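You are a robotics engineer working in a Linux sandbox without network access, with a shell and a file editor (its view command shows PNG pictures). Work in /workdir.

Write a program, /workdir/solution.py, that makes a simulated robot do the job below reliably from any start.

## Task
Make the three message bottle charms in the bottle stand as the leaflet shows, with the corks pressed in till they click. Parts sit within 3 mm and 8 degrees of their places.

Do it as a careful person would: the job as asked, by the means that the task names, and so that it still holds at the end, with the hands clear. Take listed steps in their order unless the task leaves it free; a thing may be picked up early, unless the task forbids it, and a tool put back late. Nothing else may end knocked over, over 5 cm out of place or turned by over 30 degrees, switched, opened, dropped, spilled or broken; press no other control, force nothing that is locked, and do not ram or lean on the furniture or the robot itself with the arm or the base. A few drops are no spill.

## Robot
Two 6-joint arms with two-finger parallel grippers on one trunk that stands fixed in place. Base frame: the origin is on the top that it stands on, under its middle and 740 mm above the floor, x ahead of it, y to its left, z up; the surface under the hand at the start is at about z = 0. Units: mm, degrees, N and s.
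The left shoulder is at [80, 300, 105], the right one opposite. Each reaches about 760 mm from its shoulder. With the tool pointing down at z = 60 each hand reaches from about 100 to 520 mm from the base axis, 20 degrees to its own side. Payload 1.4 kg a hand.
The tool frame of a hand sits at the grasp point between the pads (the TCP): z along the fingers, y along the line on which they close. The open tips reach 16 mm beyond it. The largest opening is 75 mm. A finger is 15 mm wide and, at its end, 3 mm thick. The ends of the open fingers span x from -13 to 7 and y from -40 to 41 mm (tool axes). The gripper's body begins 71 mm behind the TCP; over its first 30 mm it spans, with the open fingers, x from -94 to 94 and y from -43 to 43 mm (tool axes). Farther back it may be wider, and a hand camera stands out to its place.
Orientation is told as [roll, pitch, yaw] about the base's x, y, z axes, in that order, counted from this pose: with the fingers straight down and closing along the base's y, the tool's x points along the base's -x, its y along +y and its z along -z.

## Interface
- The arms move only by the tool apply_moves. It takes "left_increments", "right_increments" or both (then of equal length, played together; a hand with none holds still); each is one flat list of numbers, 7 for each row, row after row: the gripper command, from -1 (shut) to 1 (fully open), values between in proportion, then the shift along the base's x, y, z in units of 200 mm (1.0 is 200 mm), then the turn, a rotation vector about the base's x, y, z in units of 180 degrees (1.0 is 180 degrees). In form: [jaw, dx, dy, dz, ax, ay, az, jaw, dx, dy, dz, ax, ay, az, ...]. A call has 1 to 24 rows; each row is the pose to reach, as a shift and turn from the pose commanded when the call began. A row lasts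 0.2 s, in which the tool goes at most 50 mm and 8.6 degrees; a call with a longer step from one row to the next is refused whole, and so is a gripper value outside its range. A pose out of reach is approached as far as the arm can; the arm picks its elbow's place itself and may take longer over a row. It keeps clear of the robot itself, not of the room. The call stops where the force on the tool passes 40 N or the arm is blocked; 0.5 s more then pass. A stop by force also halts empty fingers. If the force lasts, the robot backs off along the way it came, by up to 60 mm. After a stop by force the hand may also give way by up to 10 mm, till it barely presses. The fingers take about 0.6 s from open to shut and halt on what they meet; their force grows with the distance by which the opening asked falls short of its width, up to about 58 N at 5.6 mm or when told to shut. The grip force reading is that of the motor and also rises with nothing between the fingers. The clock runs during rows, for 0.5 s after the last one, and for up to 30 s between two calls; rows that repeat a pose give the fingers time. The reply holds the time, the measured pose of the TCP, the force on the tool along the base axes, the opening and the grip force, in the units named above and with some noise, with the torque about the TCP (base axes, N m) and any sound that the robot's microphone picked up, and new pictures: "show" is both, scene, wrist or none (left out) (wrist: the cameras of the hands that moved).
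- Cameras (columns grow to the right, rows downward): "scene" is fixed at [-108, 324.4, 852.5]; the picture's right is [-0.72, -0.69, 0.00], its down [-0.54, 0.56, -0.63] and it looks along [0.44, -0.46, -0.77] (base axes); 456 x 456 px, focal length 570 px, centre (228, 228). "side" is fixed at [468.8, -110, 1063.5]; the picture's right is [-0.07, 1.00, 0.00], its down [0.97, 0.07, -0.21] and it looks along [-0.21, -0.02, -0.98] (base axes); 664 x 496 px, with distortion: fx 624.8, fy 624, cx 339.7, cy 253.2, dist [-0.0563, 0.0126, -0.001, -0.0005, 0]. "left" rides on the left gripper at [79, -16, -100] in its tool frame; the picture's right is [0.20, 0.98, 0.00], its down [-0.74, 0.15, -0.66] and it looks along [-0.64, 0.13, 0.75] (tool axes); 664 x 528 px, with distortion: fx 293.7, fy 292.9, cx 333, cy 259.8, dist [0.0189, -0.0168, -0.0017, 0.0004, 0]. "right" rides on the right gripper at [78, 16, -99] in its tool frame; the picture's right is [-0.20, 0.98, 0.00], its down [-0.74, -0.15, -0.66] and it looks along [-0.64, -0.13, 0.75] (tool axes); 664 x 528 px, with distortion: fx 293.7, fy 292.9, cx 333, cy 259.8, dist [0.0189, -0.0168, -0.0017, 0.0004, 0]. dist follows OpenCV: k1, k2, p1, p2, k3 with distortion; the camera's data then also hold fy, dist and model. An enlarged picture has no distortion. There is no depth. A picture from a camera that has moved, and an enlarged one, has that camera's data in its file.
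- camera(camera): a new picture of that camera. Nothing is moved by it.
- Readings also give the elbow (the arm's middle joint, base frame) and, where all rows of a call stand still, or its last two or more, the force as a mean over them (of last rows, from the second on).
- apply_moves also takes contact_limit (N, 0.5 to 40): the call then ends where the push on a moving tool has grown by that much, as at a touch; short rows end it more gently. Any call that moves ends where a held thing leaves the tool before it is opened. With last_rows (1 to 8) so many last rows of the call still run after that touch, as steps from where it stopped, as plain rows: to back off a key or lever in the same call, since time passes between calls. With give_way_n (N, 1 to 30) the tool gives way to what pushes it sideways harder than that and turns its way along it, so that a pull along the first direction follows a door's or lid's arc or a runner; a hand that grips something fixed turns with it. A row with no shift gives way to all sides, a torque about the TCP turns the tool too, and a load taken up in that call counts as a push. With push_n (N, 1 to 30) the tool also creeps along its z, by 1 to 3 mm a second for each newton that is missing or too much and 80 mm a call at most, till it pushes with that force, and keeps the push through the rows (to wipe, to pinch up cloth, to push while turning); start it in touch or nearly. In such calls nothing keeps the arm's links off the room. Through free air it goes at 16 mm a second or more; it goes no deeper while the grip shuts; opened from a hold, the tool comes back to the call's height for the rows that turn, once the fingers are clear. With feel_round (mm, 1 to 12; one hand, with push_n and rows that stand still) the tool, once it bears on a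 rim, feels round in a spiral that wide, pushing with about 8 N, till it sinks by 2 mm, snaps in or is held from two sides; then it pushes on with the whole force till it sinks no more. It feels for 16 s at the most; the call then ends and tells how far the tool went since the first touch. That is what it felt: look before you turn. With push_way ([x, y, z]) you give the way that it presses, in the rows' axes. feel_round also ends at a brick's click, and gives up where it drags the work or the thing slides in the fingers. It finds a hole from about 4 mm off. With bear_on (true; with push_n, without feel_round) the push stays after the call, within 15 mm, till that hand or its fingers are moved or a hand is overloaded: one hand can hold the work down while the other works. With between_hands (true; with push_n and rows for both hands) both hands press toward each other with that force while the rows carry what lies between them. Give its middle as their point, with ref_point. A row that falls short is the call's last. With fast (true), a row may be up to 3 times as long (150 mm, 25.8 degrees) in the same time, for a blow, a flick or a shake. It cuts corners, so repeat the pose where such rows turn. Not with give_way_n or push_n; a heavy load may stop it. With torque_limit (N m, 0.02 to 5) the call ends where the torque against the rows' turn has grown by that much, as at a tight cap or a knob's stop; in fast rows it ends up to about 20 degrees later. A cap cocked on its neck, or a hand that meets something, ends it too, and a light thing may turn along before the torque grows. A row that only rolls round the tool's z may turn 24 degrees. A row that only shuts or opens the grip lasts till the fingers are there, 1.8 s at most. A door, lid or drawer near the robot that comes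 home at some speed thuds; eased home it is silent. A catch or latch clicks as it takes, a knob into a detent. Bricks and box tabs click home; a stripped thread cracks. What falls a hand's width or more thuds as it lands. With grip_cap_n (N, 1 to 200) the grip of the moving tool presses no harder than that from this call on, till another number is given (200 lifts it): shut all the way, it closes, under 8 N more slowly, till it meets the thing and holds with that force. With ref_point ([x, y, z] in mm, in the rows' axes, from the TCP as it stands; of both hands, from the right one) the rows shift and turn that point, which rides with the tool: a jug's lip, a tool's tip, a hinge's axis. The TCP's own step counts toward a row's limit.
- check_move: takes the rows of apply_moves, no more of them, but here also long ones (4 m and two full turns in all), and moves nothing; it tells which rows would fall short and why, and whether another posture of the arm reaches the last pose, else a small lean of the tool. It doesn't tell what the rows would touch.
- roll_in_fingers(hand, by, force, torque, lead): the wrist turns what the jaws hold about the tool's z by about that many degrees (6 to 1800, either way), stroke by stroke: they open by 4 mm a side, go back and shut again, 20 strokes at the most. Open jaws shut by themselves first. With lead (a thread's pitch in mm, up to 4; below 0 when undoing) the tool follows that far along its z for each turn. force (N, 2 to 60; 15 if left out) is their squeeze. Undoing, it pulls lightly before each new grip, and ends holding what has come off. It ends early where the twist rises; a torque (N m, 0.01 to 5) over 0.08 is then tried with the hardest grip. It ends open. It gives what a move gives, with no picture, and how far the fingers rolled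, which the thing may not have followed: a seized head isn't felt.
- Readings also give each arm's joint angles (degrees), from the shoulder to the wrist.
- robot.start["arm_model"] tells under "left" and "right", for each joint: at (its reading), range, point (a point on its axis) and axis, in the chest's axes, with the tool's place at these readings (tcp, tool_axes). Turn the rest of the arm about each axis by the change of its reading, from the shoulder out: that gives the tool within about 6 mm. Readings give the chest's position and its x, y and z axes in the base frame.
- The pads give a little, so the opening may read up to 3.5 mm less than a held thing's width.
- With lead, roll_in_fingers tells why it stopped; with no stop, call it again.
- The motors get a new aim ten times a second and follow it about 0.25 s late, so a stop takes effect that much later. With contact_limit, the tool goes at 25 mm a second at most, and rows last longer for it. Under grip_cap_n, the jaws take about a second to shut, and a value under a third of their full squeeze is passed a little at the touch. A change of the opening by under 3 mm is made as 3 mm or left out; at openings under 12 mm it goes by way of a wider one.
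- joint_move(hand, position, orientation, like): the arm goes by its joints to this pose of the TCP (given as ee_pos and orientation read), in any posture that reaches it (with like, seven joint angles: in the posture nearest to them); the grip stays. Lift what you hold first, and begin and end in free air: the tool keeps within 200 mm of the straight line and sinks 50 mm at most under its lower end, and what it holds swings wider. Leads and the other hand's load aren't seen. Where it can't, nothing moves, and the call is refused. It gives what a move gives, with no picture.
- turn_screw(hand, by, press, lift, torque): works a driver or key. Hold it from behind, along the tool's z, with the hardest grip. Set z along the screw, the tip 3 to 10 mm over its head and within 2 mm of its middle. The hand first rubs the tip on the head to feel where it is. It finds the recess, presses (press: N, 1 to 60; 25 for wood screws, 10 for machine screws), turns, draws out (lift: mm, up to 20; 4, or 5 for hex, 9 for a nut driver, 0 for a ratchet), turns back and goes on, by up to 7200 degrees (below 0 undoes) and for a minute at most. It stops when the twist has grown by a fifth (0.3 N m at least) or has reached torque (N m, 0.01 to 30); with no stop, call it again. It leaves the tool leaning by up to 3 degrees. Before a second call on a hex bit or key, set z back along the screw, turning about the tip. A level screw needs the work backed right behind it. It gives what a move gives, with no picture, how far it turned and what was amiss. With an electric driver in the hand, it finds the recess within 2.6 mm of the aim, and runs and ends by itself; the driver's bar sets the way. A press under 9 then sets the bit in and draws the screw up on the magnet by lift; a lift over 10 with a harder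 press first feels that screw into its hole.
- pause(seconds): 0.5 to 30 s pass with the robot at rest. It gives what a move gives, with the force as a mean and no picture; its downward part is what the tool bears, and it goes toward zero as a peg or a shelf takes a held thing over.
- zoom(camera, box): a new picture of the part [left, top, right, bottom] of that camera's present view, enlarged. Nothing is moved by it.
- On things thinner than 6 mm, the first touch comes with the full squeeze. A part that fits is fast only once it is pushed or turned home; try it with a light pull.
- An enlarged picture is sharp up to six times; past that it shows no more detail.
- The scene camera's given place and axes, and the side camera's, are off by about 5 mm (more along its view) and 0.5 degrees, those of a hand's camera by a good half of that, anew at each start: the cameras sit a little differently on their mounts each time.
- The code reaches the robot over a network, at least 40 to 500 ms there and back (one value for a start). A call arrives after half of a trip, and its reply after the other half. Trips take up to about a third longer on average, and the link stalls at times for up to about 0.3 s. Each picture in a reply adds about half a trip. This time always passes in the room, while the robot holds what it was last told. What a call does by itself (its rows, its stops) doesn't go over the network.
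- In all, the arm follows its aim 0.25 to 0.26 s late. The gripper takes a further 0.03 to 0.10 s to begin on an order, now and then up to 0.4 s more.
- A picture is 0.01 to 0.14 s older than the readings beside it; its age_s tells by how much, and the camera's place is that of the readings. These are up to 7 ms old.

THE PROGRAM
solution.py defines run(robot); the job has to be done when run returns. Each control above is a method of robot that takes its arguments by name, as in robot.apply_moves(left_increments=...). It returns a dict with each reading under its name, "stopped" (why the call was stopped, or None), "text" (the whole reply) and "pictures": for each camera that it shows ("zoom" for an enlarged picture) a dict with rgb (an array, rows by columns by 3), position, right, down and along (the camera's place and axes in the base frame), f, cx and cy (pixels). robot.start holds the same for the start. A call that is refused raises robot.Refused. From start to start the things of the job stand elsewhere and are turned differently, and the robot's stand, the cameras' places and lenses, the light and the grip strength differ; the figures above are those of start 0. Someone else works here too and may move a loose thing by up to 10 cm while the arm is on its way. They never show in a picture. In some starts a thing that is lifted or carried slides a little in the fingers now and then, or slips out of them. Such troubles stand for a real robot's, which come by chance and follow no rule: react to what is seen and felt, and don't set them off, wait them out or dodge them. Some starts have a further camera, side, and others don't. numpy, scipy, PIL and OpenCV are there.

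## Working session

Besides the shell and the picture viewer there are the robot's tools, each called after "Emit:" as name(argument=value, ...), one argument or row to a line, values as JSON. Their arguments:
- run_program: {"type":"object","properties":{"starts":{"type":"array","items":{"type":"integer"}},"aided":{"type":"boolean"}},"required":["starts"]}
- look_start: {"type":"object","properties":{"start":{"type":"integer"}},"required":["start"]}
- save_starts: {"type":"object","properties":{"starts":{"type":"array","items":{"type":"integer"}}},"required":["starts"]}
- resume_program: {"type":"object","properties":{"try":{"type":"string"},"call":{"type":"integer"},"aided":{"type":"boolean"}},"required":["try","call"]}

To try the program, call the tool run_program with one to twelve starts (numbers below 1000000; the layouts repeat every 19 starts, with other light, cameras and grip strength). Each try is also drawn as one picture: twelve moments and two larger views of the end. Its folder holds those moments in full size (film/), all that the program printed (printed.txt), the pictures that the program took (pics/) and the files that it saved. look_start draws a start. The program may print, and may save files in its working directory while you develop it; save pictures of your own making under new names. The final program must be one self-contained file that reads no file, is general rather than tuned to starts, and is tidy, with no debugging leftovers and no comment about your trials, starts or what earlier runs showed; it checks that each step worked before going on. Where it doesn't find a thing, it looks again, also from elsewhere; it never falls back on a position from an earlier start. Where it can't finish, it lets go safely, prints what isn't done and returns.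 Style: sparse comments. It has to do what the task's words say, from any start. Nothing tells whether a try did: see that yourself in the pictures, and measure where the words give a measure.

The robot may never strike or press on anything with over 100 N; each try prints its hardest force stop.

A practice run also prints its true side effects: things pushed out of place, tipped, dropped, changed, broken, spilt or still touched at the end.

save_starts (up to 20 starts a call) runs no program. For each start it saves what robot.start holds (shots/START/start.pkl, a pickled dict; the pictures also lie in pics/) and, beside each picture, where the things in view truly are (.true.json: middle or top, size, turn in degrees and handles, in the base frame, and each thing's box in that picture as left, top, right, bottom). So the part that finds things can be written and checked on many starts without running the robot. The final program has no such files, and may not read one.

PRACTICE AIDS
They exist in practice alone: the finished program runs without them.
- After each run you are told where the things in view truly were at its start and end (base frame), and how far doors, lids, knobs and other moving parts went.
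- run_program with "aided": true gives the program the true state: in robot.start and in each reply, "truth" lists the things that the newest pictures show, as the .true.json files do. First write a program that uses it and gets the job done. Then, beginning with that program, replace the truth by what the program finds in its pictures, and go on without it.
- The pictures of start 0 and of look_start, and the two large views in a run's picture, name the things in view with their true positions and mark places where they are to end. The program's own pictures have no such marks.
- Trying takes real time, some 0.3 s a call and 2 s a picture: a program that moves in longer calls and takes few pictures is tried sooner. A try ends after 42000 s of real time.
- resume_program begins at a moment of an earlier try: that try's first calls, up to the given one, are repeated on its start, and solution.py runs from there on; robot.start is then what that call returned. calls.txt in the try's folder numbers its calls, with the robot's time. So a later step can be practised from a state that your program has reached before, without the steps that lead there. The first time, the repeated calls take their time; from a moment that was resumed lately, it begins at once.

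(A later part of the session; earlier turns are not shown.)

```bash
cd /workdir; cat src/i_job.py
```

```text
# ---------------------------------------------------------------- handling parts

SQUEEZE = {"bottle": 35, "pearl": 14, "scroll": 10, "cork": 25}
IN_GRIP, ON_TOP = (10, 15, 20, 24), (12, 20, 26, 30, 30)
NUDGES = np.vstack([np.zeros((2, 3)), 1.5 * bearing(np.array([0.0, 120, 240]))])


class Hands(Planner):
    """Takes parts, carries them and puts them in."""

    def grip(self, arm, part, hold):
        """Goes over a part, looks once more and takes hold of it; gives the picture from above it."""
        in_part = inv(part.T) @ hold.tool
        self.park(self.other(arm))
        arm.set_opening(hold.opening)
        self.travel(arm, arm.joints_for(above(hold.tool, HOVER)))
        wide = self.look(arm)
        if self.clear_view(wide.eye, part.place) > 2:
            if not self.follow_up(part, self.zoom(arm, wide, (part.place, part.reach + 12))):
                raise Trouble(f"the {part} does not show where it was")
            self.seat(part)
        self.scan(arm, wide, part.place, 130)
        tool = part.T @ in_part
        if self.room_for(arm, arm.joints_for(tool), hold.opening, [part])[0] < 0:
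            raise Trouble(f"no room to take the {part}")
        arm.approach(*[above(tool, by) for by in (26, 14, 6, 0)])
        for _ in range(2):
            if norm(arm.short_of(tool)) > 1.6:
                arm.approach(tool)
        arm.set_opening(0, grip_cap_n=SQUEEZE[part.kind])
        grasp = as_held(part, inv(arm.tool) @ part.T)
        if not 2 * part.radius - 4 < arm.opening < part.width(grasp) + 2:
            raise Trouble(f"the fingers missed the {part}")
        arm.held, arm.taken, arm.grasp = part, grasp, grasp
        return wide

    def lift(self, arm, part, hold):
        """Picks a part up; tells whether it came without the fabric."""
        before = self.grip(arm, part, hold)
        arm.rise(above(arm.tool, HOVER))
        if self.cloth.distance(part.place[None])[0] > part.reach + 60:
            return True
        arm.approach(before.T @ inv(arm.lens))
        before.hide(move(part.T, part.points()), 3.0)
        return not cloth_moved(before, self.look(arm), part.place)

    def measure(self, arm, slot=None):
        """Looks at the held part, and at the bottle that it is meant for."""
        part, bottle = arm.held, self.installed.get(("bottle", slot))
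        if not arm.holds():
            raise Trouble(f"the {part} has left the fingers")
        balls = [(move(arm.tool, arm.grasp[:3, 3]), part.reach + 14)]
        if bottle is not None:
            balls.append((self.mouth(part.kind, slot), 16))
        view = self.zoom(arm, self.look(arm), *balls)
        self.gauge(arm, view)
        if part.kind == "cork" and slot is not None:
            arm.grasp = arm.grasp @ inv(part.T) @ part.eyelet(view)[0]
        if bottle is not None:
            view.hide(move(part.T, part.points()), 2.0)
            if self.follow_up(bottle, view, 2):
                self.seat(bottle)

    def carry(self, arm, target, slot=None):
        """Brings the held part over a target, as measured there; gives the hold for it, if there is one."""
        moved, stand_sure = False, slot is None
        for _ in range(7):
            if "stand" in self.astray and not stand_sure:
                self.seek_stand(arm)
                stand_sure = True
            aim = target()
            hold = None if aim is None else self.putting(arm, arm.held, arm.grasp, aim)
            if hold is None:
                break
            far, turned = gap(above(hold.tool, HOVER), arm.tool)
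            if moved and far < 12 and turned < 9:
                return hold
            stops = self.way(arm, arm.joints_for(above(hold.tool, HOVER)))
            if stops is None:
                self.tried.append(hold.tool)
                continue
            arm.swing(stops)
            moved = True
            try:
                self.measure(arm, slot)
            except Trouble:
                if slot is not None or not arm.holds():
                    raise
        return None

    def let_go(self, arm, opening):
        part, tool = arm.held, arm.tool
        part.T, part.P, part.view = tool @ arm.grasp, spread(1.0, 2.0), None
        arm.set_opening(opening)
        arm.held = None
        arm.rise(above(tool, HOVER))

    def set_down(self, arm, planned=None):
        """Puts the held part down as planned, or else wherever the grasp allows; tells whether it stayed so."""
        part = arm.held
        part.T = arm.tool @ arm.grasp
        level = unit(part.axis * (1, 1, 0) + 1e-3 * EX)
        for target in (planned, self.put_aside(part), self.put_aside(part, level),
                       self.put_aside(part, part.axis, (0, 5, 10))):
            hold = self.carry(arm, lambda: target)
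            if hold is not None:
                break
        else:
            hold = self.straight_down(arm)
        arm.approach(*[above(hold.tool, by) for by in (20, 9, 4)])
        arm.line(hold.tool, 3.0)
        self.let_go(arm, hold.opening)
        stayed = self.follow_up(part, self.zoom(arm, self.look(arm), (part.place, part.reach + 12)))
        if stayed:
            self.seat(part)
        return stayed

    def straight_down(self, arm):
        """The lowest hold right under the hand in which nothing is touched."""
        part, opening = arm.held, arm.opening + 8
        tools = shift(np.outer(np.arange(0, 400, 2.0), -EZ)) @ arm.tool
        room = np.minimum(self.room_for(arm, arm.joints_for(tools), opening, [part]),
                          self.distance(move(tools @ arm.grasp, part.points()), [part]).min(1))
        return Hold(0.0, tools[np.argmin(np.r_[room[1:] > 0.5, False])], opening, 0.0)

    def insert(self, arm, slot):
        """Brings the held part home and lets go of it."""
        part = arm.held

        def target():
            return self.in_stand(part, arm.grasp, slot, measured=True)

        def home():
            """The tool's pose at the end, and how deep the part is in by then."""
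            if target() is None:
                raise Trouble(f"the {part} has slid in the fingers")
            place = target().poses[0, :3, 3]
            return pose(heading_kept, place) @ inv(arm.grasp), (self.mouth(part.kind, slot) - place)[2] + part.depth(EZ)

        hold = self.carry(arm, target, slot)
        if hold is None:
            raise Trouble(f"the {part} sits badly in the fingers")
        heading_kept = (hold.tool @ arm.grasp)[:3, :3]
        self.tried.append(hold.tool)
        for aside in NUDGES:
            tool, depth = home()
            arm.approach(*[shift(EZ * (max(depth, 0) + by)) @ tool for by in (18, 11)])
            self.measure(arm, slot)
            tool, depth = home()
            tool = shift(aside) @ tool
            if norm(arm.short_of(tool)[:2]) > 12:
                raise Trouble(f"the {part} is not over its place any more")
            for _ in range(3):
                arm.approach(*[shift(EZ * (max(depth, 0) + by)) @ tool for by in (6, 2.5)])
                if norm(arm.short_of(tool)[:2]) < 0.6:
                    break
            inside = shift(EZ * max(depth - 7, 0)) @ tool
            stopped = arm.line(inside, 2.5)
            if not stopped and arm.short_of(inside)[2] < -2.6:
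                stopped = arm.wiggle(inside)
            if not stopped and arm.short_of(inside)[2] > -3.2:
                break
        else:
            raise Trouble(f"the {part} does not go in")
        if part.kind == "cork":
            arm.set_opening(0, grip_cap_n=200)
            self.press(arm, IN_GRIP)
        else:
            arm.line(tool, 2.5)
        self.let_go(arm, hold.opening)

    @staticmethod
    def press(arm, forces):
        """Presses ever harder till the cork clicks, and takes the push off again."""
        for newtons in forces:
            if not arm.snapped:
                arm.push(newtons)
        arm.ease_off()

    def press_on_top(self, arm, cork, slot):
        """Presses a cork that stands loose in its bottle with the fingertips, one on each side of the eyelet."""
        wide = self.look(arm)
        cork.T = pose(along_axis(EZ, cork.T[:3, :3]), self.mouth("cork", slot) + EZ * (SEATED["cork"] + 1))
        if not self.follow_up(cork, self.zoom(arm, wide, (cork.place, cork.reach + 12))):
            raise Trouble("the cork does not stand in its bottle")
        top = self.mouth("cork", slot) + EZ * (SEATED["cork"] + 7)
        tool = pose(along_axis(-EZ, arm.tool[:3, :3]), top) @ shift(-16 * EZ)
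        arm.set_opening(10)
        arm.approach(*[shift(EZ * by) @ tool for by in (22, 14, 9, 1)])
        self.press(arm, ON_TOP)
        arm.rise(above(tool, HOVER))

    def free_hands(self):
        """After a mishap: brings both hands into free air and empties them."""
        for arm in self.arms.values():
            if arm.held is not None and not arm.holds():
                arm.held.T = arm.tool @ arm.grasp
                self.forget(arm.held)
                arm.held = None
            if arm.held is None and arm.jaw == -1:
                arm.set_opening(arm.opening + 9)
            if arm.tool[2, 3] < 105 and self.room_for(arm, arm.q, arm.opening, [arm.held])[0] < 25:
                arm.rise(above(arm.tool, min(HOVER, 120 - arm.tool[2, 3])))
            if arm.held is not None:
                self.set_down(arm)


# ---------------------------------------------------------------- the job

ORDER = {"bottle": [None] * 3, "pearl": PEARLS, "scroll": SCROLLS, "cork": [None] * 3}
SLOTS = ("left", "middle", "right")


class Job(Hands):
    """Makes the charms in the leaflet's order, and checks each step."""

    def __init__(self, robot):
        super().__init__(robot)
        self.aligned = set()

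    def peer(self, slot):
        """An enlarged picture from straight above a place in the stand."""
        for hand in ("right", "right", "left", "left"):
            arm, mouth = self.arms[hand], self.mouth("bottle", slot)
            wide = self.look_at(arm, mouth + EZ * 48, 185)
            if wide is not None and "stand" in self.astray:
                self.seek_stand(arm)
            elif wide is not None and norm(self.mouth("bottle", slot) - mouth) < 8:
                return self.zoom(arm, wide, (mouth + EZ * 48, 22))
        raise Trouble("no view into the stand")

    def confirm(self, part, slot):
        """Looks whether a part is in its place, and notes it as done if so."""
        view = self.peer(slot)
        part.T = pose(along_axis(EZ, part.T[:3, :3]), self.mouth(part.kind, slot) + EZ * SEATED[part.kind])
        part.P = spread(1.0, 1.5)
        if part.kind in ("bottle", "cork"):
            there = self.follow_up(part, view) and norm((part.place - self.mouth(part.kind, slot))[:2]) < 2
        else:
            there = part.shows_inside(view)
        if not there:
            self.forget(part)
            raise Trouble(f"the {part} is not in the stand")
        self.seat(part)
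        part.home, self.installed[part.kind, slot] = slot, part

    def fetch(self, kind, slot):
        """A loose part for a slot, freshly measured, or None."""
        look = ORDER[kind][slot] or kind

        def loose():
            return [part for part in self.parts if part.look == look and part.home is None]

        def effort(part):
            away = norm(part.place - self.mouth(kind, slot))
            return -999 if away < 25 else away - 300 * part.axis[2] + 900 * part.tries

        for _ in range(4):
            if look in self.last_seen or all(part.tries for part in loose()):
                self.survey([look], self.last_seen.pop(look, self.mouth(kind, slot)))
            self.weed()
            if not loose():
                break
            part = min(loose(), key=effort)
            if self.inspect(part):
                part.tries += 1
                return part
        return None

    def install(self, kind, slot):
        part, failures = self.fetch(kind, slot), len(self.tried)
        if part is None and kind in ("bottle", "cork"):
            raise Trouble(f"no loose {kind} was found")
        if part is None:
            # It may have dropped into its bottle.
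            self.parts.append(new_part(ORDER[kind][slot]))
            return self.confirm(self.parts[-1], slot)
        for _ in range(6):
            plan = self.plan(part, slot)
            if plan is None:
                raise Trouble(f"no way to take the {part}")
            arm = plan.arm
            self.tried.append(plan.pick.tool)
            alone = self.lift(arm, part, plan.pick)
            if alone and plan.target is None:
                break
            stayed = self.set_down(arm, plan.target if alone else self.close_by(part, arm.grasp, 24))
            if not stayed and not self.inspect(part):
                raise Trouble(f"the {part} did not stay where it was set down")
        else:
            raise Trouble(f"the {part} did not get to the stand")
        arm.snapped = False
        try:
            self.insert(arm, slot)
        except Trouble:
            if arm.held is None or arm.holds() or norm((arm.tool[:3, 3] - self.mouth(kind, slot))[:2]) > 30:
                raise
            self.let_go(arm, 2 * part.radius + 8)
        if kind == "cork" and not arm.snapped:
            self.press_on_top(arm, part, slot)
            if not arm.snapped:
                raise Trouble("the cork did not click")
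        self.confirm(part, slot)
        del self.tried[failures:]

    def align(self, slot):
        """Sees to it that a finished charm stands upright, with its eyelet facing the front."""
        cork = self.installed["cork", slot]
        for _ in range(4):
            view = self.peer(slot)
            foot = move(self.estimate.place("stand"), (HOLES[slot], 0, STAND_FLOOR))
            if not self.follow_up(cork, view):
                axis = unit(cork.slide(view, [cork.T], 12)[1][0] - foot)
                cork.T = pose(along_axis(axis, cork.T[:3, :3]), foot + axis * norm(cork.place - foot))
                if not self.follow_up(cork, view):
                    raise Trouble("a cork does not show in the stand")
            cork.T = cork.eyelet(view)[0]
            askew = wrap(heading(cork.T[:3, 0]) - self.estimate["stand"][2], 180)
            lean = np.degrees(np.cross(EZ, unit(cork.place - foot)))
            if abs(askew) < 4 and norm(lean) < 2:
                return self.aligned.add(slot)
            self.twist(cork, -askew, shift(foot) @ pose(rot(-lean)) @ shift(-foot))

    def twist(self, cork, degrees, righting):
        """Takes a charm by its cork, turns it about its axis and rights it."""
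        arm, tools = self.arms["right"], cork.T @ pose(SPINS) @ inv(pose(DOWN, EZ * 13))
        for share in (1.0, 0.5, 0.25):
            spin = pose(turn(EZ, degrees * share))
            free = self.room_for(arm, arm.joints_for(righting @ cork.T @ spin @ inv(cork.T) @ tools), 34, [cork]) > 2
            for _, hold in self.holds(arm, tools[free], np.zeros(free.sum()), [34, 28], [cork]):
                self.grip(arm, cork, hold)
                arm.line(righting @ arm.tool @ arm.grasp @ spin @ inv(arm.grasp), 8.0)
                return self.let_go(arm, hold.opening)
        raise Trouble("no way to turn the charm")

    def attempt(self, step, *arguments):
        try:
            self.free_hands()
            step(*arguments)
        except (Trouble, self.robot.Refused, ValueError, IndexError, cv2.error) as trouble:
            print(f"Mishap: {trouble}.")

    def work(self):
        self.map_room()
        self.survey(COUNTS)
        before = None
        for kind in ORDER:
            for slot in [0, 1, 2] * 6:
                if (kind, slot) not in self.installed and (before is None or (before, slot) in self.installed):
                    self.attempt(self.install, kind, slot)
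            before = kind
        for slot in [0, 1, 2] * 2:
            if ("cork", slot) in self.installed and slot not in self.aligned:
                self.attempt(self.align, slot)

    def finish(self):
        for arm in list(self.arms.values()) * 2:
            self.attempt(self.park, arm)
        for slot, name in enumerate(SLOTS):
            undone = [kind for kind in ORDER if (kind, slot) not in self.installed]
            if undone:
                print(f"Not done: the {name} charm lacks its {', '.join(undone)}.")
            elif slot not in self.aligned:
                print(f"Not done: the {name} charm was not seen upright with its eyelet to the front.")
```

```bash
cd /workdir; cat src/h_plan.py; cat src/f_cell.py
```

```text
# ---------------------------------------------------------------- choosing grasps

# With their costs: where along its axis a part is held, and where on the pads.
ALONG = {"bottle": {19: 0, 8: 5, -3: 9, -12: 14, -20: 22}, "cork": {0: 0}, "scroll": {10: 0, 0: 14}, "pearl": {0: 0}}
PADS = {(0, 8): 0, (0, 10): 1, (0, 12): 3, (2, 12): 5, (-2, 12): 5, (0, 13.5): 8, (3, 13): 10, (-3, 13): 10}
LEANS = (0, 10, 20, 30, 36, 40, 44, 48, 52, 56, 64, 76, 90, 104, 118, 132)
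SPINS = turn(EZ, np.arange(0, 360, 7.5))
HOVER = 42.0
FABRIC_GAP = 22.0  # fingers that shut nearer to the fabric may catch it
# How high a part's middle ends above the mouth that it goes into.
SEATED = {"bottle": 29.0 + STAND_FLOOR - STAND_TOP, "pearl": -48.0, "scroll": -27.0, "cork": 6.0}

Hold = collections.namedtuple("Hold", "cost tool opening fabric")
Target = collections.namedtuple("Target", "poses costs touched final")
Plan = collections.namedtuple("Plan", "cost arm pick target")


def above(tool, by):
    """Tool poses moved as nearly upward as the gap between the fingers allows."""
    across = tool[..., :3, 1]
    return shift(by * unit(EZ - across * across[..., 2:])) @ tool


def ease(q):
    """Degrees left to a joint limit or to the stretched arm."""
    return np.minimum(slack(q), np.nan_to_num(0.6 * (q[..., 2] + 70), nan=-99.0))


@functools.lru_cache(None)
def grasps(kind):
    """Ways to hold a part: (cost, angle between its axis and the fingers, its pose in the tool's frame)."""
    return [(dear + shallow, abs(lean), inv(pose(tool_frame(0, lean), EZ * along - tool_frame(0, lean) @ (x, 0, z))))
            for lean in sorted({*LEANS, *np.negative(LEANS)}, key=abs) for along, dear in ALONG[kind].items()
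            for (x, z), shallow in PADS.items() if x == 0 or lean != 0]


def end_grasps():
    """Ways to pinch a lying part by its ends."""
    return [(20 + shallow, 90, pose(turn(EX, way), (x, 0, z - 2))) for way in (-90, 90)
            for (x, z), shallow in PADS.items()]


def as_held(part, grasp):
    """A grasp as the pads square it up; a pearl has no axis of its own, so the tool's is taken."""
    axis = unit(grasp[:3, 2] * ((0, 1, 0) if abs(grasp[1, 2]) > 0.7 else (1, 0, 1)))
    return pose(DOWN if part.kind == "pearl" else along_axis(axis, grasp[:3, :3]), grasp[:3, 3] * (1, 0, 1))


class Planner(Watch):
    """Chooses how a part is taken and where it is put next."""

    def __init__(self, robot):
        super().__init__(robot)
        self.tried = []

    def holds(self, arm, tools, costs, openings, skip, below=np.inf):
        """Those of some tool poses that the arm reaches with room to spare, as (index, hold), cheapest first."""
        costs = costs + 0.4 * np.degrees(np.abs(np.arcsin(tools[:, 2, 1].clip(-1, 1))))
        index = np.flatnonzero((tools[:, 2, 2] < -0.3) & (np.abs(tools[:, 2, 1]) < 0.52) & (costs < below))
        tools = tools[index]
        q, hover = arm.joints_for(tools), arm.joints_for(above(tools, HOVER + 8))
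        spare = np.minimum(ease(q), ease(hover) + 2)
        costs = costs[index] + 0.5 * np.maximum(15 - spare, 0) + 0.02 * np.abs(q[:, 3:] - (60, 0, 0)).sum(1)
        for tool in self.tried:
            costs = costs + 20 * ((norm(tools[:, :3, 3] - tool[:3, 3]) < 20)
                                  & ((tools[:, :3, :3] * tool[:3, :3]).sum((1, 2)) > 2.85))
        if arm.held is not None:
            costs = costs + np.fmin(1.5 * np.abs(q - arm.joints_for(above(arm.tool, -HOVER))).max(1), 12)
        waiting = np.flatnonzero((spare > 3) & (costs < below))
        waiting, ready, size = waiting[np.argsort(costs[waiting])], [], 16
        while len(waiting) or ready:
            if ready and (not len(waiting) or ready[0][0] <= costs[waiting[0]]):
                total, k, *rest = heapq.heappop(ready)
                yield index[k], Hold(total, tools[k], *rest)
                continue
            chunk, waiting, size = waiting[:size], waiting[size:], min(2 * size, 256)
            chunk = chunk[self.room_for(arm, hover[chunk], openings[0], skip, fine=False) > 9]
            for extra, opening in enumerate(openings):
                rough = chunk[self.room_for(arm, q[chunk], opening, skip, fine=False) > 0.8]
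                if len(rough):
                    room = self.room_for(arm, q[rough], opening, skip)
                    between = grid([-18, 7], np.array([-0.5, 0, 0.5]) * opening, [16])
                    swept = move(tools[rough], np.vstack([hand_points(round(opening), False), between]))
                    fabric = self.cloth.distance(swept.reshape(-1, 3)).reshape(len(rough), -1).min(1)
                    totals = (costs[rough] + 4 * extra ** 2 + 2 * np.clip(5 - room, 0, 5) ** 1.7
                              + 4 * np.maximum(FABRIC_GAP - fabric, 0))
                    for n in np.flatnonzero((room > 0.8) & (totals < below)):
                        heapq.heappush(ready, (totals[n], rough[n], opening, fabric[n]))
                    chunk = np.setdiff1d(chunk, rough[room > 3.5])

    def putting(self, arm, part, grasp, target, below=np.inf):
        """The best hold in which a part reaches a target, or None."""
        openings, skip = np.minimum(part.width(grasp) + np.array([16, 8]), FULL_OPENING), [part, *target.touched]
        holds = self.holds(arm, target.poses @ inv(grasp), target.costs, openings, skip, below)
        return next((hold for _, hold in holds), None)

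    def mouth(self, kind, slot):
        """The middle of the opening that a kind of part goes into."""
        if kind == "bottle":
            return move(self.estimate.place("stand"), (HOLES[slot], 0, STAND_TOP))
        return move(self.installed["bottle", slot].T, EZ * 29)

    def in_stand(self, part, grasp, slot, measured=False):
        """The target at which a held part is let go in the stand, if this grasp allows one."""
        tips = move(inv(grasp), hand_points(round(2 * part.radius), False)[:, :3])
        tips = tips[norm(tips[:, :2]) < 26, 2].min()
        z = {"bottle": SEATED["bottle"], "pearl": 1.2 - tips, "scroll": max(2.0 - tips, -1.0),
             "cork": SEATED["cork"]}[part.kind]
        fits = {"bottle": tips > -13, "pearl": True, "scroll": z < 8,
                "cork": tips > (-5.6 if measured else -3.1) and angle(grasp[:3, 2], -EZ) < 9}[part.kind]
        askew = np.abs(wrap(heading(SPINS[:, :, 0]), 180)) * (measured and part.kind == "cork")
        poses = pose(self.estimate.place("stand")[:3, :3] @ SPINS, self.mouth(part.kind, slot) + EZ * z)
        touched = [other for other in self.parts if other.home == slot]
        return Target(poses, 40 * (askew > 1) + 0.3 * askew, touched, True) if fits else None

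    def free_spots(self, part, size):
        """Level places in the right arm's easy reach with so much free room, and their costs."""
        right = self.arms["right"].base[:3, 3]
        pts = [grid(np.arange(160, 480, 24), np.arange(-640, 120, 24), [0])]
        if size < 15:
            pts += [move(self.estimate.place("bottle board"), grid([-28, 28], [-50, 60], [0]))]
        pts = np.vstack(pts)
        pts = pts[np.abs(norm(pts - right) - 305) < 125]
        pts[:, 2] = self.ground(pts)
        ring = bearing(np.arange(0, 360, 30.0))
        level = np.all([self.ground(pts + r * d) == pts[:, 2] for d in ring for r in (size / 2, size)], axis=0)
        around = np.array([pts + (size + 8) * d + EZ * 8 for d in ring] + [pts + EZ * 8])
        pts = pts[level & (self.distance(around, [part], cloth=-10.0).min(0) > 7.5)]
        crowd = np.min([norm((pts - other.place)[:, :2]) - other.reach for other in self.parts if other is not part]
                       + [np.full(len(pts), 99)], axis=0)
        stand = box_distance(move(inv(self.estimate.place("stand")), pts), 0, 84, 30, 99)
        pits = np.min([norm((pts - mouth)[:, :2]) - radius for mouth, radius, _ in self.holes()], axis=0)
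        keep = (crowd > 24) & (stand > 35) & (pits > size + 2)
        costs = (0.2 * np.maximum(50 - crowd, 0) + 0.01 * norm(pts - part.place)
                 + 0.01 * norm(pts - self.mouth("bottle", 1)) + 0.08 * np.maximum(norm(pts - right) - 380, 0))
        return pts[keep], costs[keep]

    def put_aside(self, part, axis=EZ, drops=(0,)):
        """The target of all free spots for a part with its axis so, from which it may have to drop by some mm."""
        pts, costs = self.free_spots(part, 11 if axis is EZ else part.reach + 8)
        spins = SPINS[::2] @ along_axis(axis, np.eye(3) if axis is EZ else part.T[:3, :3])
        poses = [pose(spins, (pts + EZ * (part.depth(axis) + drop))[:, None]).reshape(-1, 4, 4) for drop in drops]
        costs = [np.repeat(costs + 3 * drop, len(spins)) for drop in drops]
        return Target(np.vstack(poses), np.concatenate(costs), [], False)

    def picks(self, arm, part, choice, costs, below=np.inf):
        """The number and the best hold of each grasp that has a cost and can be taken, cheapest first."""
        numbers, known = np.flatnonzero(np.isfinite(costs)), set()
        if len(numbers) and norm(part.place - arm.base[:3, 3]) < 720:
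            tools = part.T @ pose(SPINS) @ inv(np.array([choice[k][2] for k in numbers]))[:, None]
            openings = part.width(choice[0][2]) + np.array([14, 8, 5])
            costs = np.repeat(costs[numbers], len(SPINS))
            for k, hold in self.holds(arm, tools.reshape(-1, 4, 4), costs, openings, [part], below):
                if k // len(SPINS) not in known:
                    known.add(k // len(SPINS))
                    yield numbers[k // len(SPINS)], hold

    def direct(self, part, slot, stage, staged, below=np.inf):
        """The cheapest plan that ends in the stand, or upright at the stage, whose holds are kept in staged."""
        standing, best, ends = part.kind == "pearl" or part.axis[2] > 0.98, None, []
        for cost, lean, grasp in grasps(part.kind):
            end_on = part.kind == "bottle" and angle(grasp[:3, 2], self.arms["right"].mount[:3, 3] - grasp[:3, 3]) < 15
            cost, ways = cost + 0.15 * lean * standing + 8 * end_on, []
            if lean <= (40 if standing and part.kind != "pearl" else 56):
                home = self.in_stand(part, as_held(part, grasp), slot)
                ways = [(cost + 0.5 * max(lean - 15, 0), home)] * (home is not None) + [(cost + 30, stage)]
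            ends.append(ways)
        for arm in self.arms.values():
            left = arm.hand == "left"
            prices = [[(cost + (43 if target.final else 3) * left, target) for cost, target in ways] for ways in ends]
            least = np.array([min([cost for cost, _ in ways], default=np.inf) for ways in prices])
            for k, pick in self.picks(arm, part, grasps(part.kind), least, below):
                if pick.cost >= below:
                    break
                grasp = as_held(part, grasps(part.kind)[k][2])
                for cost, target in prices[k]:
                    cost += pick.cost - least[k]
                    if cost >= below:
                        continue
                    if target.final:
                        put = self.putting(arm, part, grasp, target, below - cost)
                    elif (arm.hand, k) in staged:
                        put = staged[arm.hand, k]
                    else:
                        put = staged[arm.hand, k] = self.putting(arm, part, grasp, target, 45)
                    if put is not None and cost + put.cost < below:
                        below = cost + put.cost
                        best = Plan(below, arm, pick, None if target.final else target)
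        return best

    def plan(self, part, slot):
        """The next move for a part: on its way to the stand, unless it first has to be cleared of the fabric."""
        best = self.route(part, slot)
        if abs(part.axis[2]) < 0.5 and (best is None or best.pick.fabric < FABRIC_GAP - 4):
            return self.clearing(part, -np.inf if best is None else best.pick.fabric + 4) or best
        return best

    def route(self, part, slot):
        """Straight into the stand if that is easy, else upright to a free spot, else laid down to point better."""
        stage, staged = self.put_aside(part), {}
        best = self.direct(part, slot, stage, staged)
        if part.kind == "pearl" or part.axis[2] > 0.98 or (best is not None and best.cost < 75):
            return best
        spare = None
        for choice in (grasps(part.kind), end_grasps()):
            below = np.inf if best is None else best.cost - 15
            for there, relay in self.relays(part, choice, below):
                here, part.T = part.T, there
                after = self.direct(part, slot, stage, staged, min(below - relay.cost, 75))
                part.T, spare = here, spare or relay
                if after is not None:
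                    return relay._replace(cost=relay.cost + after.cost)
        return best or spare

    def easy_picks(self, part, choice, below):
        """The cheapest ways to take a lying part with either arm, as (hold, arm, grasp)."""
        costs = np.array([cost + 0.1 * abs(90 - lean) for cost, lean, _ in choice])
        picks = [(pick, arm, choice[k][2]) for arm in self.arms.values()
                 for k, pick in itertools.islice(self.picks(arm, part, choice, costs, below), 12)]
        return sorted(picks, key=lambda row: row[0].cost)

    def relays(self, part, choice, below):
        """Poses in which a lying part can be laid down again, each with the plan for that."""
        picks = self.easy_picks(part, choice, min(below, 130))
        for there in self.lying_places(part) if picks else ():
            target = Target(there @ pose(SPINS), np.zeros(len(SPINS)), [], False)
            for pick, arm, grasp in picks:
                put = self.putting(arm, part, grasp, target, min(below - pick.cost, 30))
                if put is not None:
                    yield there, Plan(pick.cost + put.cost, arm, pick, target)
                    break

    def clearing(self, part, fabric):
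        """A plan that only moves a part to a better place close by, with the fingers this far from the fabric."""
        for pick, arm, _ in self.easy_picks(part, grasps(part.kind), np.inf):
            if pick.fabric > fabric:
                grasp = inv(pick.tool) @ part.T
                target = self.close_by(part, grasp, 120)
                if self.putting(arm, part, grasp, target) is not None:
                    return Plan(pick.cost, arm, pick, target)
        return None

    def close_by(self, part, grasp, most):
        """The target of free places within some distance, best off the fabric and toward the right arm."""
        along, right = move(inv(grasp), EZ * 12)[2], self.arms["right"].base[:3, 3]
        pivot, steps = move(part.T, EZ * along), grid(*[np.arange(-most, most + 1, 12.0)] * 2, [0])
        pts = pivot + steps[norm(steps) <= most]
        pts[:, 2] = self.ground(pts) + part.radius
        poses = pose(SPINS[::2] @ along_axis(EX, part.T[:3, :3]), pts[:, None]).reshape(-1, 4, 4) @ shift(-along * EZ)
        spine = move(poses, np.outer(np.linspace(-1, 1, 5), EZ * (part.reach - part.radius)))
        room = self.distance(spine + 12 * EZ, [part], cloth=99.0).min(1) - part.radius
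        level = np.all([np.isclose(self.ground(spine + (part.radius + 4) * d), spine[..., 2] - part.radius)
                        for d in bearing(np.arange(0, 360, 45.0))], axis=(0, 2))
        fabric = np.maximum(50 - self.cloth.distance(spine.reshape(-1, 3)), 0).reshape(-1, 5)
        away = poses[:, :3, 3] - right
        costs = (fabric.mean(1) + fabric[:, 0 if along > 0 else -1] + 2 * np.maximum(11 - room, 0)
                 + 0.1 * np.maximum(norm(away) - 380, 0)
                 + 0.15 * np.abs(wrap(heading(poses[:, :3, 2]) - heading(away), 180)))
        keep = level & (room > 5)
        return Target(poses[keep], costs[keep], [], False)

    def lying_places(self, part):
        """Poses in which a part may be laid down to be stood up from there."""
        pts, costs = self.free_spots(part, part.reach + 8)
        chosen = []
        for point in pts[np.argsort(costs + 0.05 * np.abs(pts[:, 1] + 60) - 0.5 * pts[:, 2])]:
            if len(chosen) < 5 and all(norm(point - other) > 45 for other in chosen):
                chosen.append(point)
        for yaw in (0, 45, -45, 90, -90, 135, -135, 180):
            for point in chosen:
                axis = bearing(heading(self.arms["right"].base[:3, 3] - point) + yaw)
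                yield pose(along_axis(axis), point + EZ * part.depth(axis))


# ---------------------------------------------------------------- finding ways

RINGS = grid([-75, -25, 25, 75], [-50], [FELT_Z + 7])
# The table's far, left and right edges from the stand; walls or furniture may rise there.
TABLE = (425, 684, -640)
SEARCH = ((50, 0, 270), (80, 70, 270), (80, -70, 270), (120, 0, 300), (0, 0, 260), (70, 0, 320), (150, 0, 270))


def outside(d):
    """Distance from a box, given the distances from its pairs of faces."""
    return norm(np.maximum(d, 0)) + np.minimum(d.max(-1), 0)


def box_distance(own, y, a, b, top):
    return outside(np.stack([np.abs(own[..., 0]) - a, np.abs(own[..., 1] - y) - b, own[..., 2] - top], axis=-1))


class Cell:
    """Both arms and what stands round them."""

    def __init__(self, robot):
        self.robot, self.estimate = robot, Estimate()
        self.arms = {hand: Arm(robot, hand, self.estimate) for hand in ("right", "left")}
        self.leaflet, self.parts, self.cloth, self.astray = None, [], Cloth(), set()
        self.shunned = None  # a place round which the stand and its charms may be anywhere
        self.random = np.random.default_rng(0)

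    def other(self, arm):
        return self.arms["left" if arm.hand == "right" else "right"]

    def ground(self, pts):
        """Height of the table, board or rack under some points."""
        z = np.zeros(np.shape(pts)[:-1])
        for name, place in self.estimate.places().items():
            x, y, _ = np.moveaxis(move(inv(place), pts), -1, 0)
            for middle, a, b, top in fixture_boxes(name) + [(0, *FELT, FELT_Z)] * (name != "stand"):
                z = np.maximum(z, top * ((np.abs(x) < a) & (np.abs(y - middle) < b)))
        return z

    def behind_leaflet(self, pts):
        x, y, z = np.moveaxis(move(inv(self.leaflet), pts), -1, 0)
        return -outside(np.stack([np.abs(x) - 214, 0.45 * z - 0.89 * y - 1, z - 270], axis=-1))

    def distance(self, pts, skip=(), cloth=12.0):
        """Distance from points to the nearest thing on the table; the fabric may be entered by some mm."""
        shape, pts = pts.shape[:-1], pts.reshape(-1, 3)
        d = np.minimum(pts[:, 2], np.hypot(pts[:, 0] - 8 + 0.22 * np.maximum(pts[:, 2] - 100, 0), pts[:, 1]) - 58)
        if self.leaflet is None:
            limits = [d, pts[:, 2] - 80, 0.9 * (400 - pts[:, 0]) + 0.45 * pts[:, 2], 380 - pts[:, 1], 840 + pts[:, 1]]
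            return np.min(limits, axis=0).reshape(shape)
        x, y = (pts[:, :2] - self.estimate["stand"][:2]).T
        d = np.min([d, -self.behind_leaflet(pts), TABLE[0] - x, TABLE[1] - y, y - TABLE[2]], axis=0)
        if self.shunned is not None:
            d = np.minimum(d, box_distance(move(inv(self.shunned), pts), 0, 170, 120, 98))
        low = pts[:, 2] < 115
        near, e = pts[low], d[low]
        e = np.minimum(e, self.cloth.distance(near) + cloth)
        for name, place in self.estimate.places().items():
            own = move(inv(place), near)
            close = (own[:, 2] < 65) & (np.abs(own[:, :2]).max(1) < 175)
            gaps = [box_distance(own[close], *box) for box in fixture_boxes(name)]
            if name == "scroll board":
                gaps += [norm(own[close] - ring) - 10 for ring in RINGS]
            e[close] = np.minimum(e[close], np.min(gaps, axis=0))
        for part in self.parts:
            if part not in skip:
                close = np.flatnonzero(np.abs(near[:, 1] - part.place[1]) < part.reach + 45)
                close = close[np.abs(near[close] - part.place).max(1) < part.reach + 45]
                if len(close):
                    e[close] = np.minimum(e[close], part.distance(near[close]))
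        d[low] = e
        return d.reshape(shape)

    def room_for(self, arm, q, opening, skip=(), fine=True):
        """Free room round the arm at each set of joint angles; far below zero where they are out of range."""
        q = np.asarray(q).reshape(-1, 6)
        room = np.full(len(q), -99.0)
        balls = self.other(arm).parked(ARM_BALLS + UPPER_BALLS + [(5, (440, 0, 410), 115)])
        for chunk in np.array_split(np.flatnonzero(slack(q) > 0), len(q) // 300 + 1):
            if len(chunk):
                frames = arm.frames(q[chunk])
                pts, radii = arm.shape(frames, opening, fine)
                d = (self.distance(pts, skip) - radii).min(1)
                pts, radii = arm.shape(frames, opening, False)
                for centre, radius in balls:
                    d = np.minimum(d, (norm(pts - centre) - radii).min(1) - radius - 5)
                hand = move(frames[5] @ TOOL, np.vstack([arm.camera_points[:27], skin(BODY[0], 45), [(0, 0, 16)]]))
                for k, centre, radius in ARM_BALLS + UPPER_BALLS:
                    if k < 3:
                        d = np.minimum(d, norm(hand - move(frames[k], [centre])).min(1) - radius - (6 if k else 30))
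                room[chunk] = d
        return room

    def way(self, arm, goal):
        """Sets of joint angles to go through, clear of everything."""
        start, skip = np.clip(arm.aim, LOW + 0.1, HIGH - 0.1), [arm.held]

        def room(q):
            free = self.room_for(arm, q, arm.opening, skip)
            if arm.held is not None:
                carried = move(arm.true_pose(q) @ arm.grasp, arm.held.points())
                free = np.minimum(free, self.distance(carried, skip).min(1))
            return free

        ends = room(np.array([start, goal]))

        def tightest(stops):
            """The least room on a way, leaving out what its ends make unavoidable."""
            q = np.vstack([np.linspace(a, b, int(np.abs(a - b).max() / 2.0) + 2)
                           for a, b in zip([start] + stops, stops)])
            tips = arm.true_pose(q)[:, :3, 3]
            lowest = np.minimum(*[min(tips[k, 2], 95) - 8 + 0.6 * norm(tips - tips[k]) for k in (0, -1)])
            too_low = (np.minimum(lowest, 100) - tips[:, 2]).max()
            gone = [np.maximum(np.abs(q - q[k]).max(1) * 2, norm(tips - tips[k])) for k in (0, -1)]
            need = np.minimum(*[min(end, 15) - 0.5 + 0.12 * far for end, far in zip(ends, gone)])
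            free = room(q)
            return free[free < need].min(initial=99.0 if too_low < 0 else 7 - too_low / 15)

        def raised(q, by):
            T = arm.true_pose(q)
            for inward in (0, 0.5, 1.0):
                back = unit((arm.base[:3, 3] - T[:3, 3]) * (1, 1, 0)) * by * inward
                up = np.clip(arm.joints_for(shift(EZ * by + back) @ T), LOW + 1, HIGH - 1)
                if np.isfinite(up).all():
                    return up
            return q

        tries = [[goal]] + [[raised(start, a), raised(goal, b), goal]
                            for a, b in ((30, 30), (70, 70), (0, 110), (110, 0), (120, 120))]
        best = (-99.0, None)
        for k in range(90):
            if k < len(tries):
                stops = tries[k]
            else:
                middle = np.clip((start + goal) / 2 + self.random.normal((0, -15, -10, 0, 0, 0), 14), LOW + 1, HIGH - 1)
                a, b = self.random.uniform(5, 90, 2)
                stops = [raised(start, a), middle, raised(goal, b), goal]
            best = max(best, (tightest(stops), stops), key=lambda way: way[0])
            if best[0] > max(22 - 0.6 * max(k - 10, 0), 4):
                return best[1]
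        return None

    def travel(self, arm, goal):
        stops = self.way(arm, goal) if slack(goal) > 0 else None
        if stops is None:
            raise Trouble(f"no free way for the {arm.hand} arm")
        arm.swing(stops)

    def park(self, arm):
        if np.abs(arm.q - PARKED).max() > 3:
            self.travel(arm, PARKED)

    def look(self, arm):
        """A wide picture whose pose is fitted to the fixtures."""
        view, camera = arm.picture()
        if arm.held is not None:
            view.hide(move(arm.tool @ arm.grasp, arm.held.points()), 3.0)
        view.matched, lost = self.estimate.update(view, arm.hand, camera)
        for name in RACKS:
            if name in lost or (name not in self.estimate.known and (name != "stand" or view.matched)):
                if self.estimate.find(view, arm.hand, camera, name):
                    view.matched.append(name)
        self.astray = self.astray.union(lost).difference(view.matched)
        arm.balance(view)
        return view

    def clear_view(self, eye, target):
        """How far the line of sight to a point passes from everything but the part that is there."""
        line = target + unit(eye - target) * np.arange(16, norm(eye - target), 5.0)[:, None]
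        return self.distance(line, [part for part in self.parts if part.distance(target) < 3], cloth=6.0).min()

    def viewpoints(self, arm, target, distance, slant=0.0, unlike=(), across=None):
        """Joint angles from which the hand's camera has a point in plain view, best first."""
        rays = np.array([-turn(EZ, b) @ turn(EY, a) @ EZ for a in range(0, 61, 10)
                         for b in range(0, 360, 30 if a else 360)])
        rolls = turn(EZ, np.arange(0, 360, 15.0))
        sight = unit(arm.lens[:3, :3] @ (0, -0.42, 1))
        frames, costs = [], []
        for ray in rays:
            R = along_axis(ray) @ rolls @ along_axis(sight).T
            frames.append(pose(R, target - ray * distance - R @ arm.lens[:3, 3]))
            cost = abs(angle(ray, -EZ) - slant) + (0 if across is None else max(40 - angle(ray, across), 0))
            if self.leaflet is not None:
                cost += 4 * np.clip(9 - self.clear_view(target - ray * distance, target), 0, 15)
            costs.append(cost)
        q = arm.joints_for(np.concatenate(frames))
        cost = np.repeat(costs, len(rolls)) + 0.08 * np.abs(q - arm.q).max(1)
        for seen in unlike:
            cost += 0.5 * np.maximum(70 - np.abs(q - seen).max(1), 0)
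        q, cost = q[slack(q) > 2], cost[slack(q) > 2]
        q = q[np.argsort(cost)[:300]]
        return q[self.room_for(arm, q, arm.opening, fine=False) > 25]

    def look_at(self, arm, target, distance, **options):
        self.park(self.other(arm))
        for q in self.viewpoints(arm, target, distance, **options)[:4]:
            stops = self.way(arm, q)
            if stops is not None:
                arm.swing(stops)
                return self.look(arm)
        return None

    def seek_stand(self, arm):
        """Looks round from higher up for a stand that did not show in its place."""
        self.shunned, used = self.estimate.place("stand"), []
        try:
            for x, y, distance in SEARCH:
                self.look_at(arm, self.shunned[:3, 3] + (x, y, 0), distance, slant=10, unlike=used)
                used.append(arm.q)
                if "stand" not in self.astray:
                    return
        finally:
            self.shunned = None
        raise Trouble("the stand was not found again")

    def map_room(self):
        """Finds the boards, the stand and the leaflet, and calibrates both arms on them."""
        views = []
        tours = {"right": [(320, -480), (300, -250), (360, -20), (340, -400), (300, -200), (330, -600)],
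                 "left": [(340, 40), (380, 120), (320, -40), (360, 20)]}
        for hand, targets in tours.items():
            arm, used = self.arms[hand], []
            for k, target in enumerate(targets * 2):
                if k >= len(targets) and len(self.estimate.known) == len(RACKS):
                    break
                distance = 370 if k < 3 else 300
                view = self.look_at(arm, np.array([*target, 0.0]), distance, slant=10 * (k % 3), unlike=used)
                used.append(arm.q)
                if view is not None and view.matched:
                    views.append(view)
        missing = set(RACKS) - self.estimate.known
        if missing:
            raise Trouble("not found: " + ", ".join(missing))
        self.leaflet = find_leaflet(views, self.estimate.places())
        for view in views:
            self.cloth.carve(view)
```

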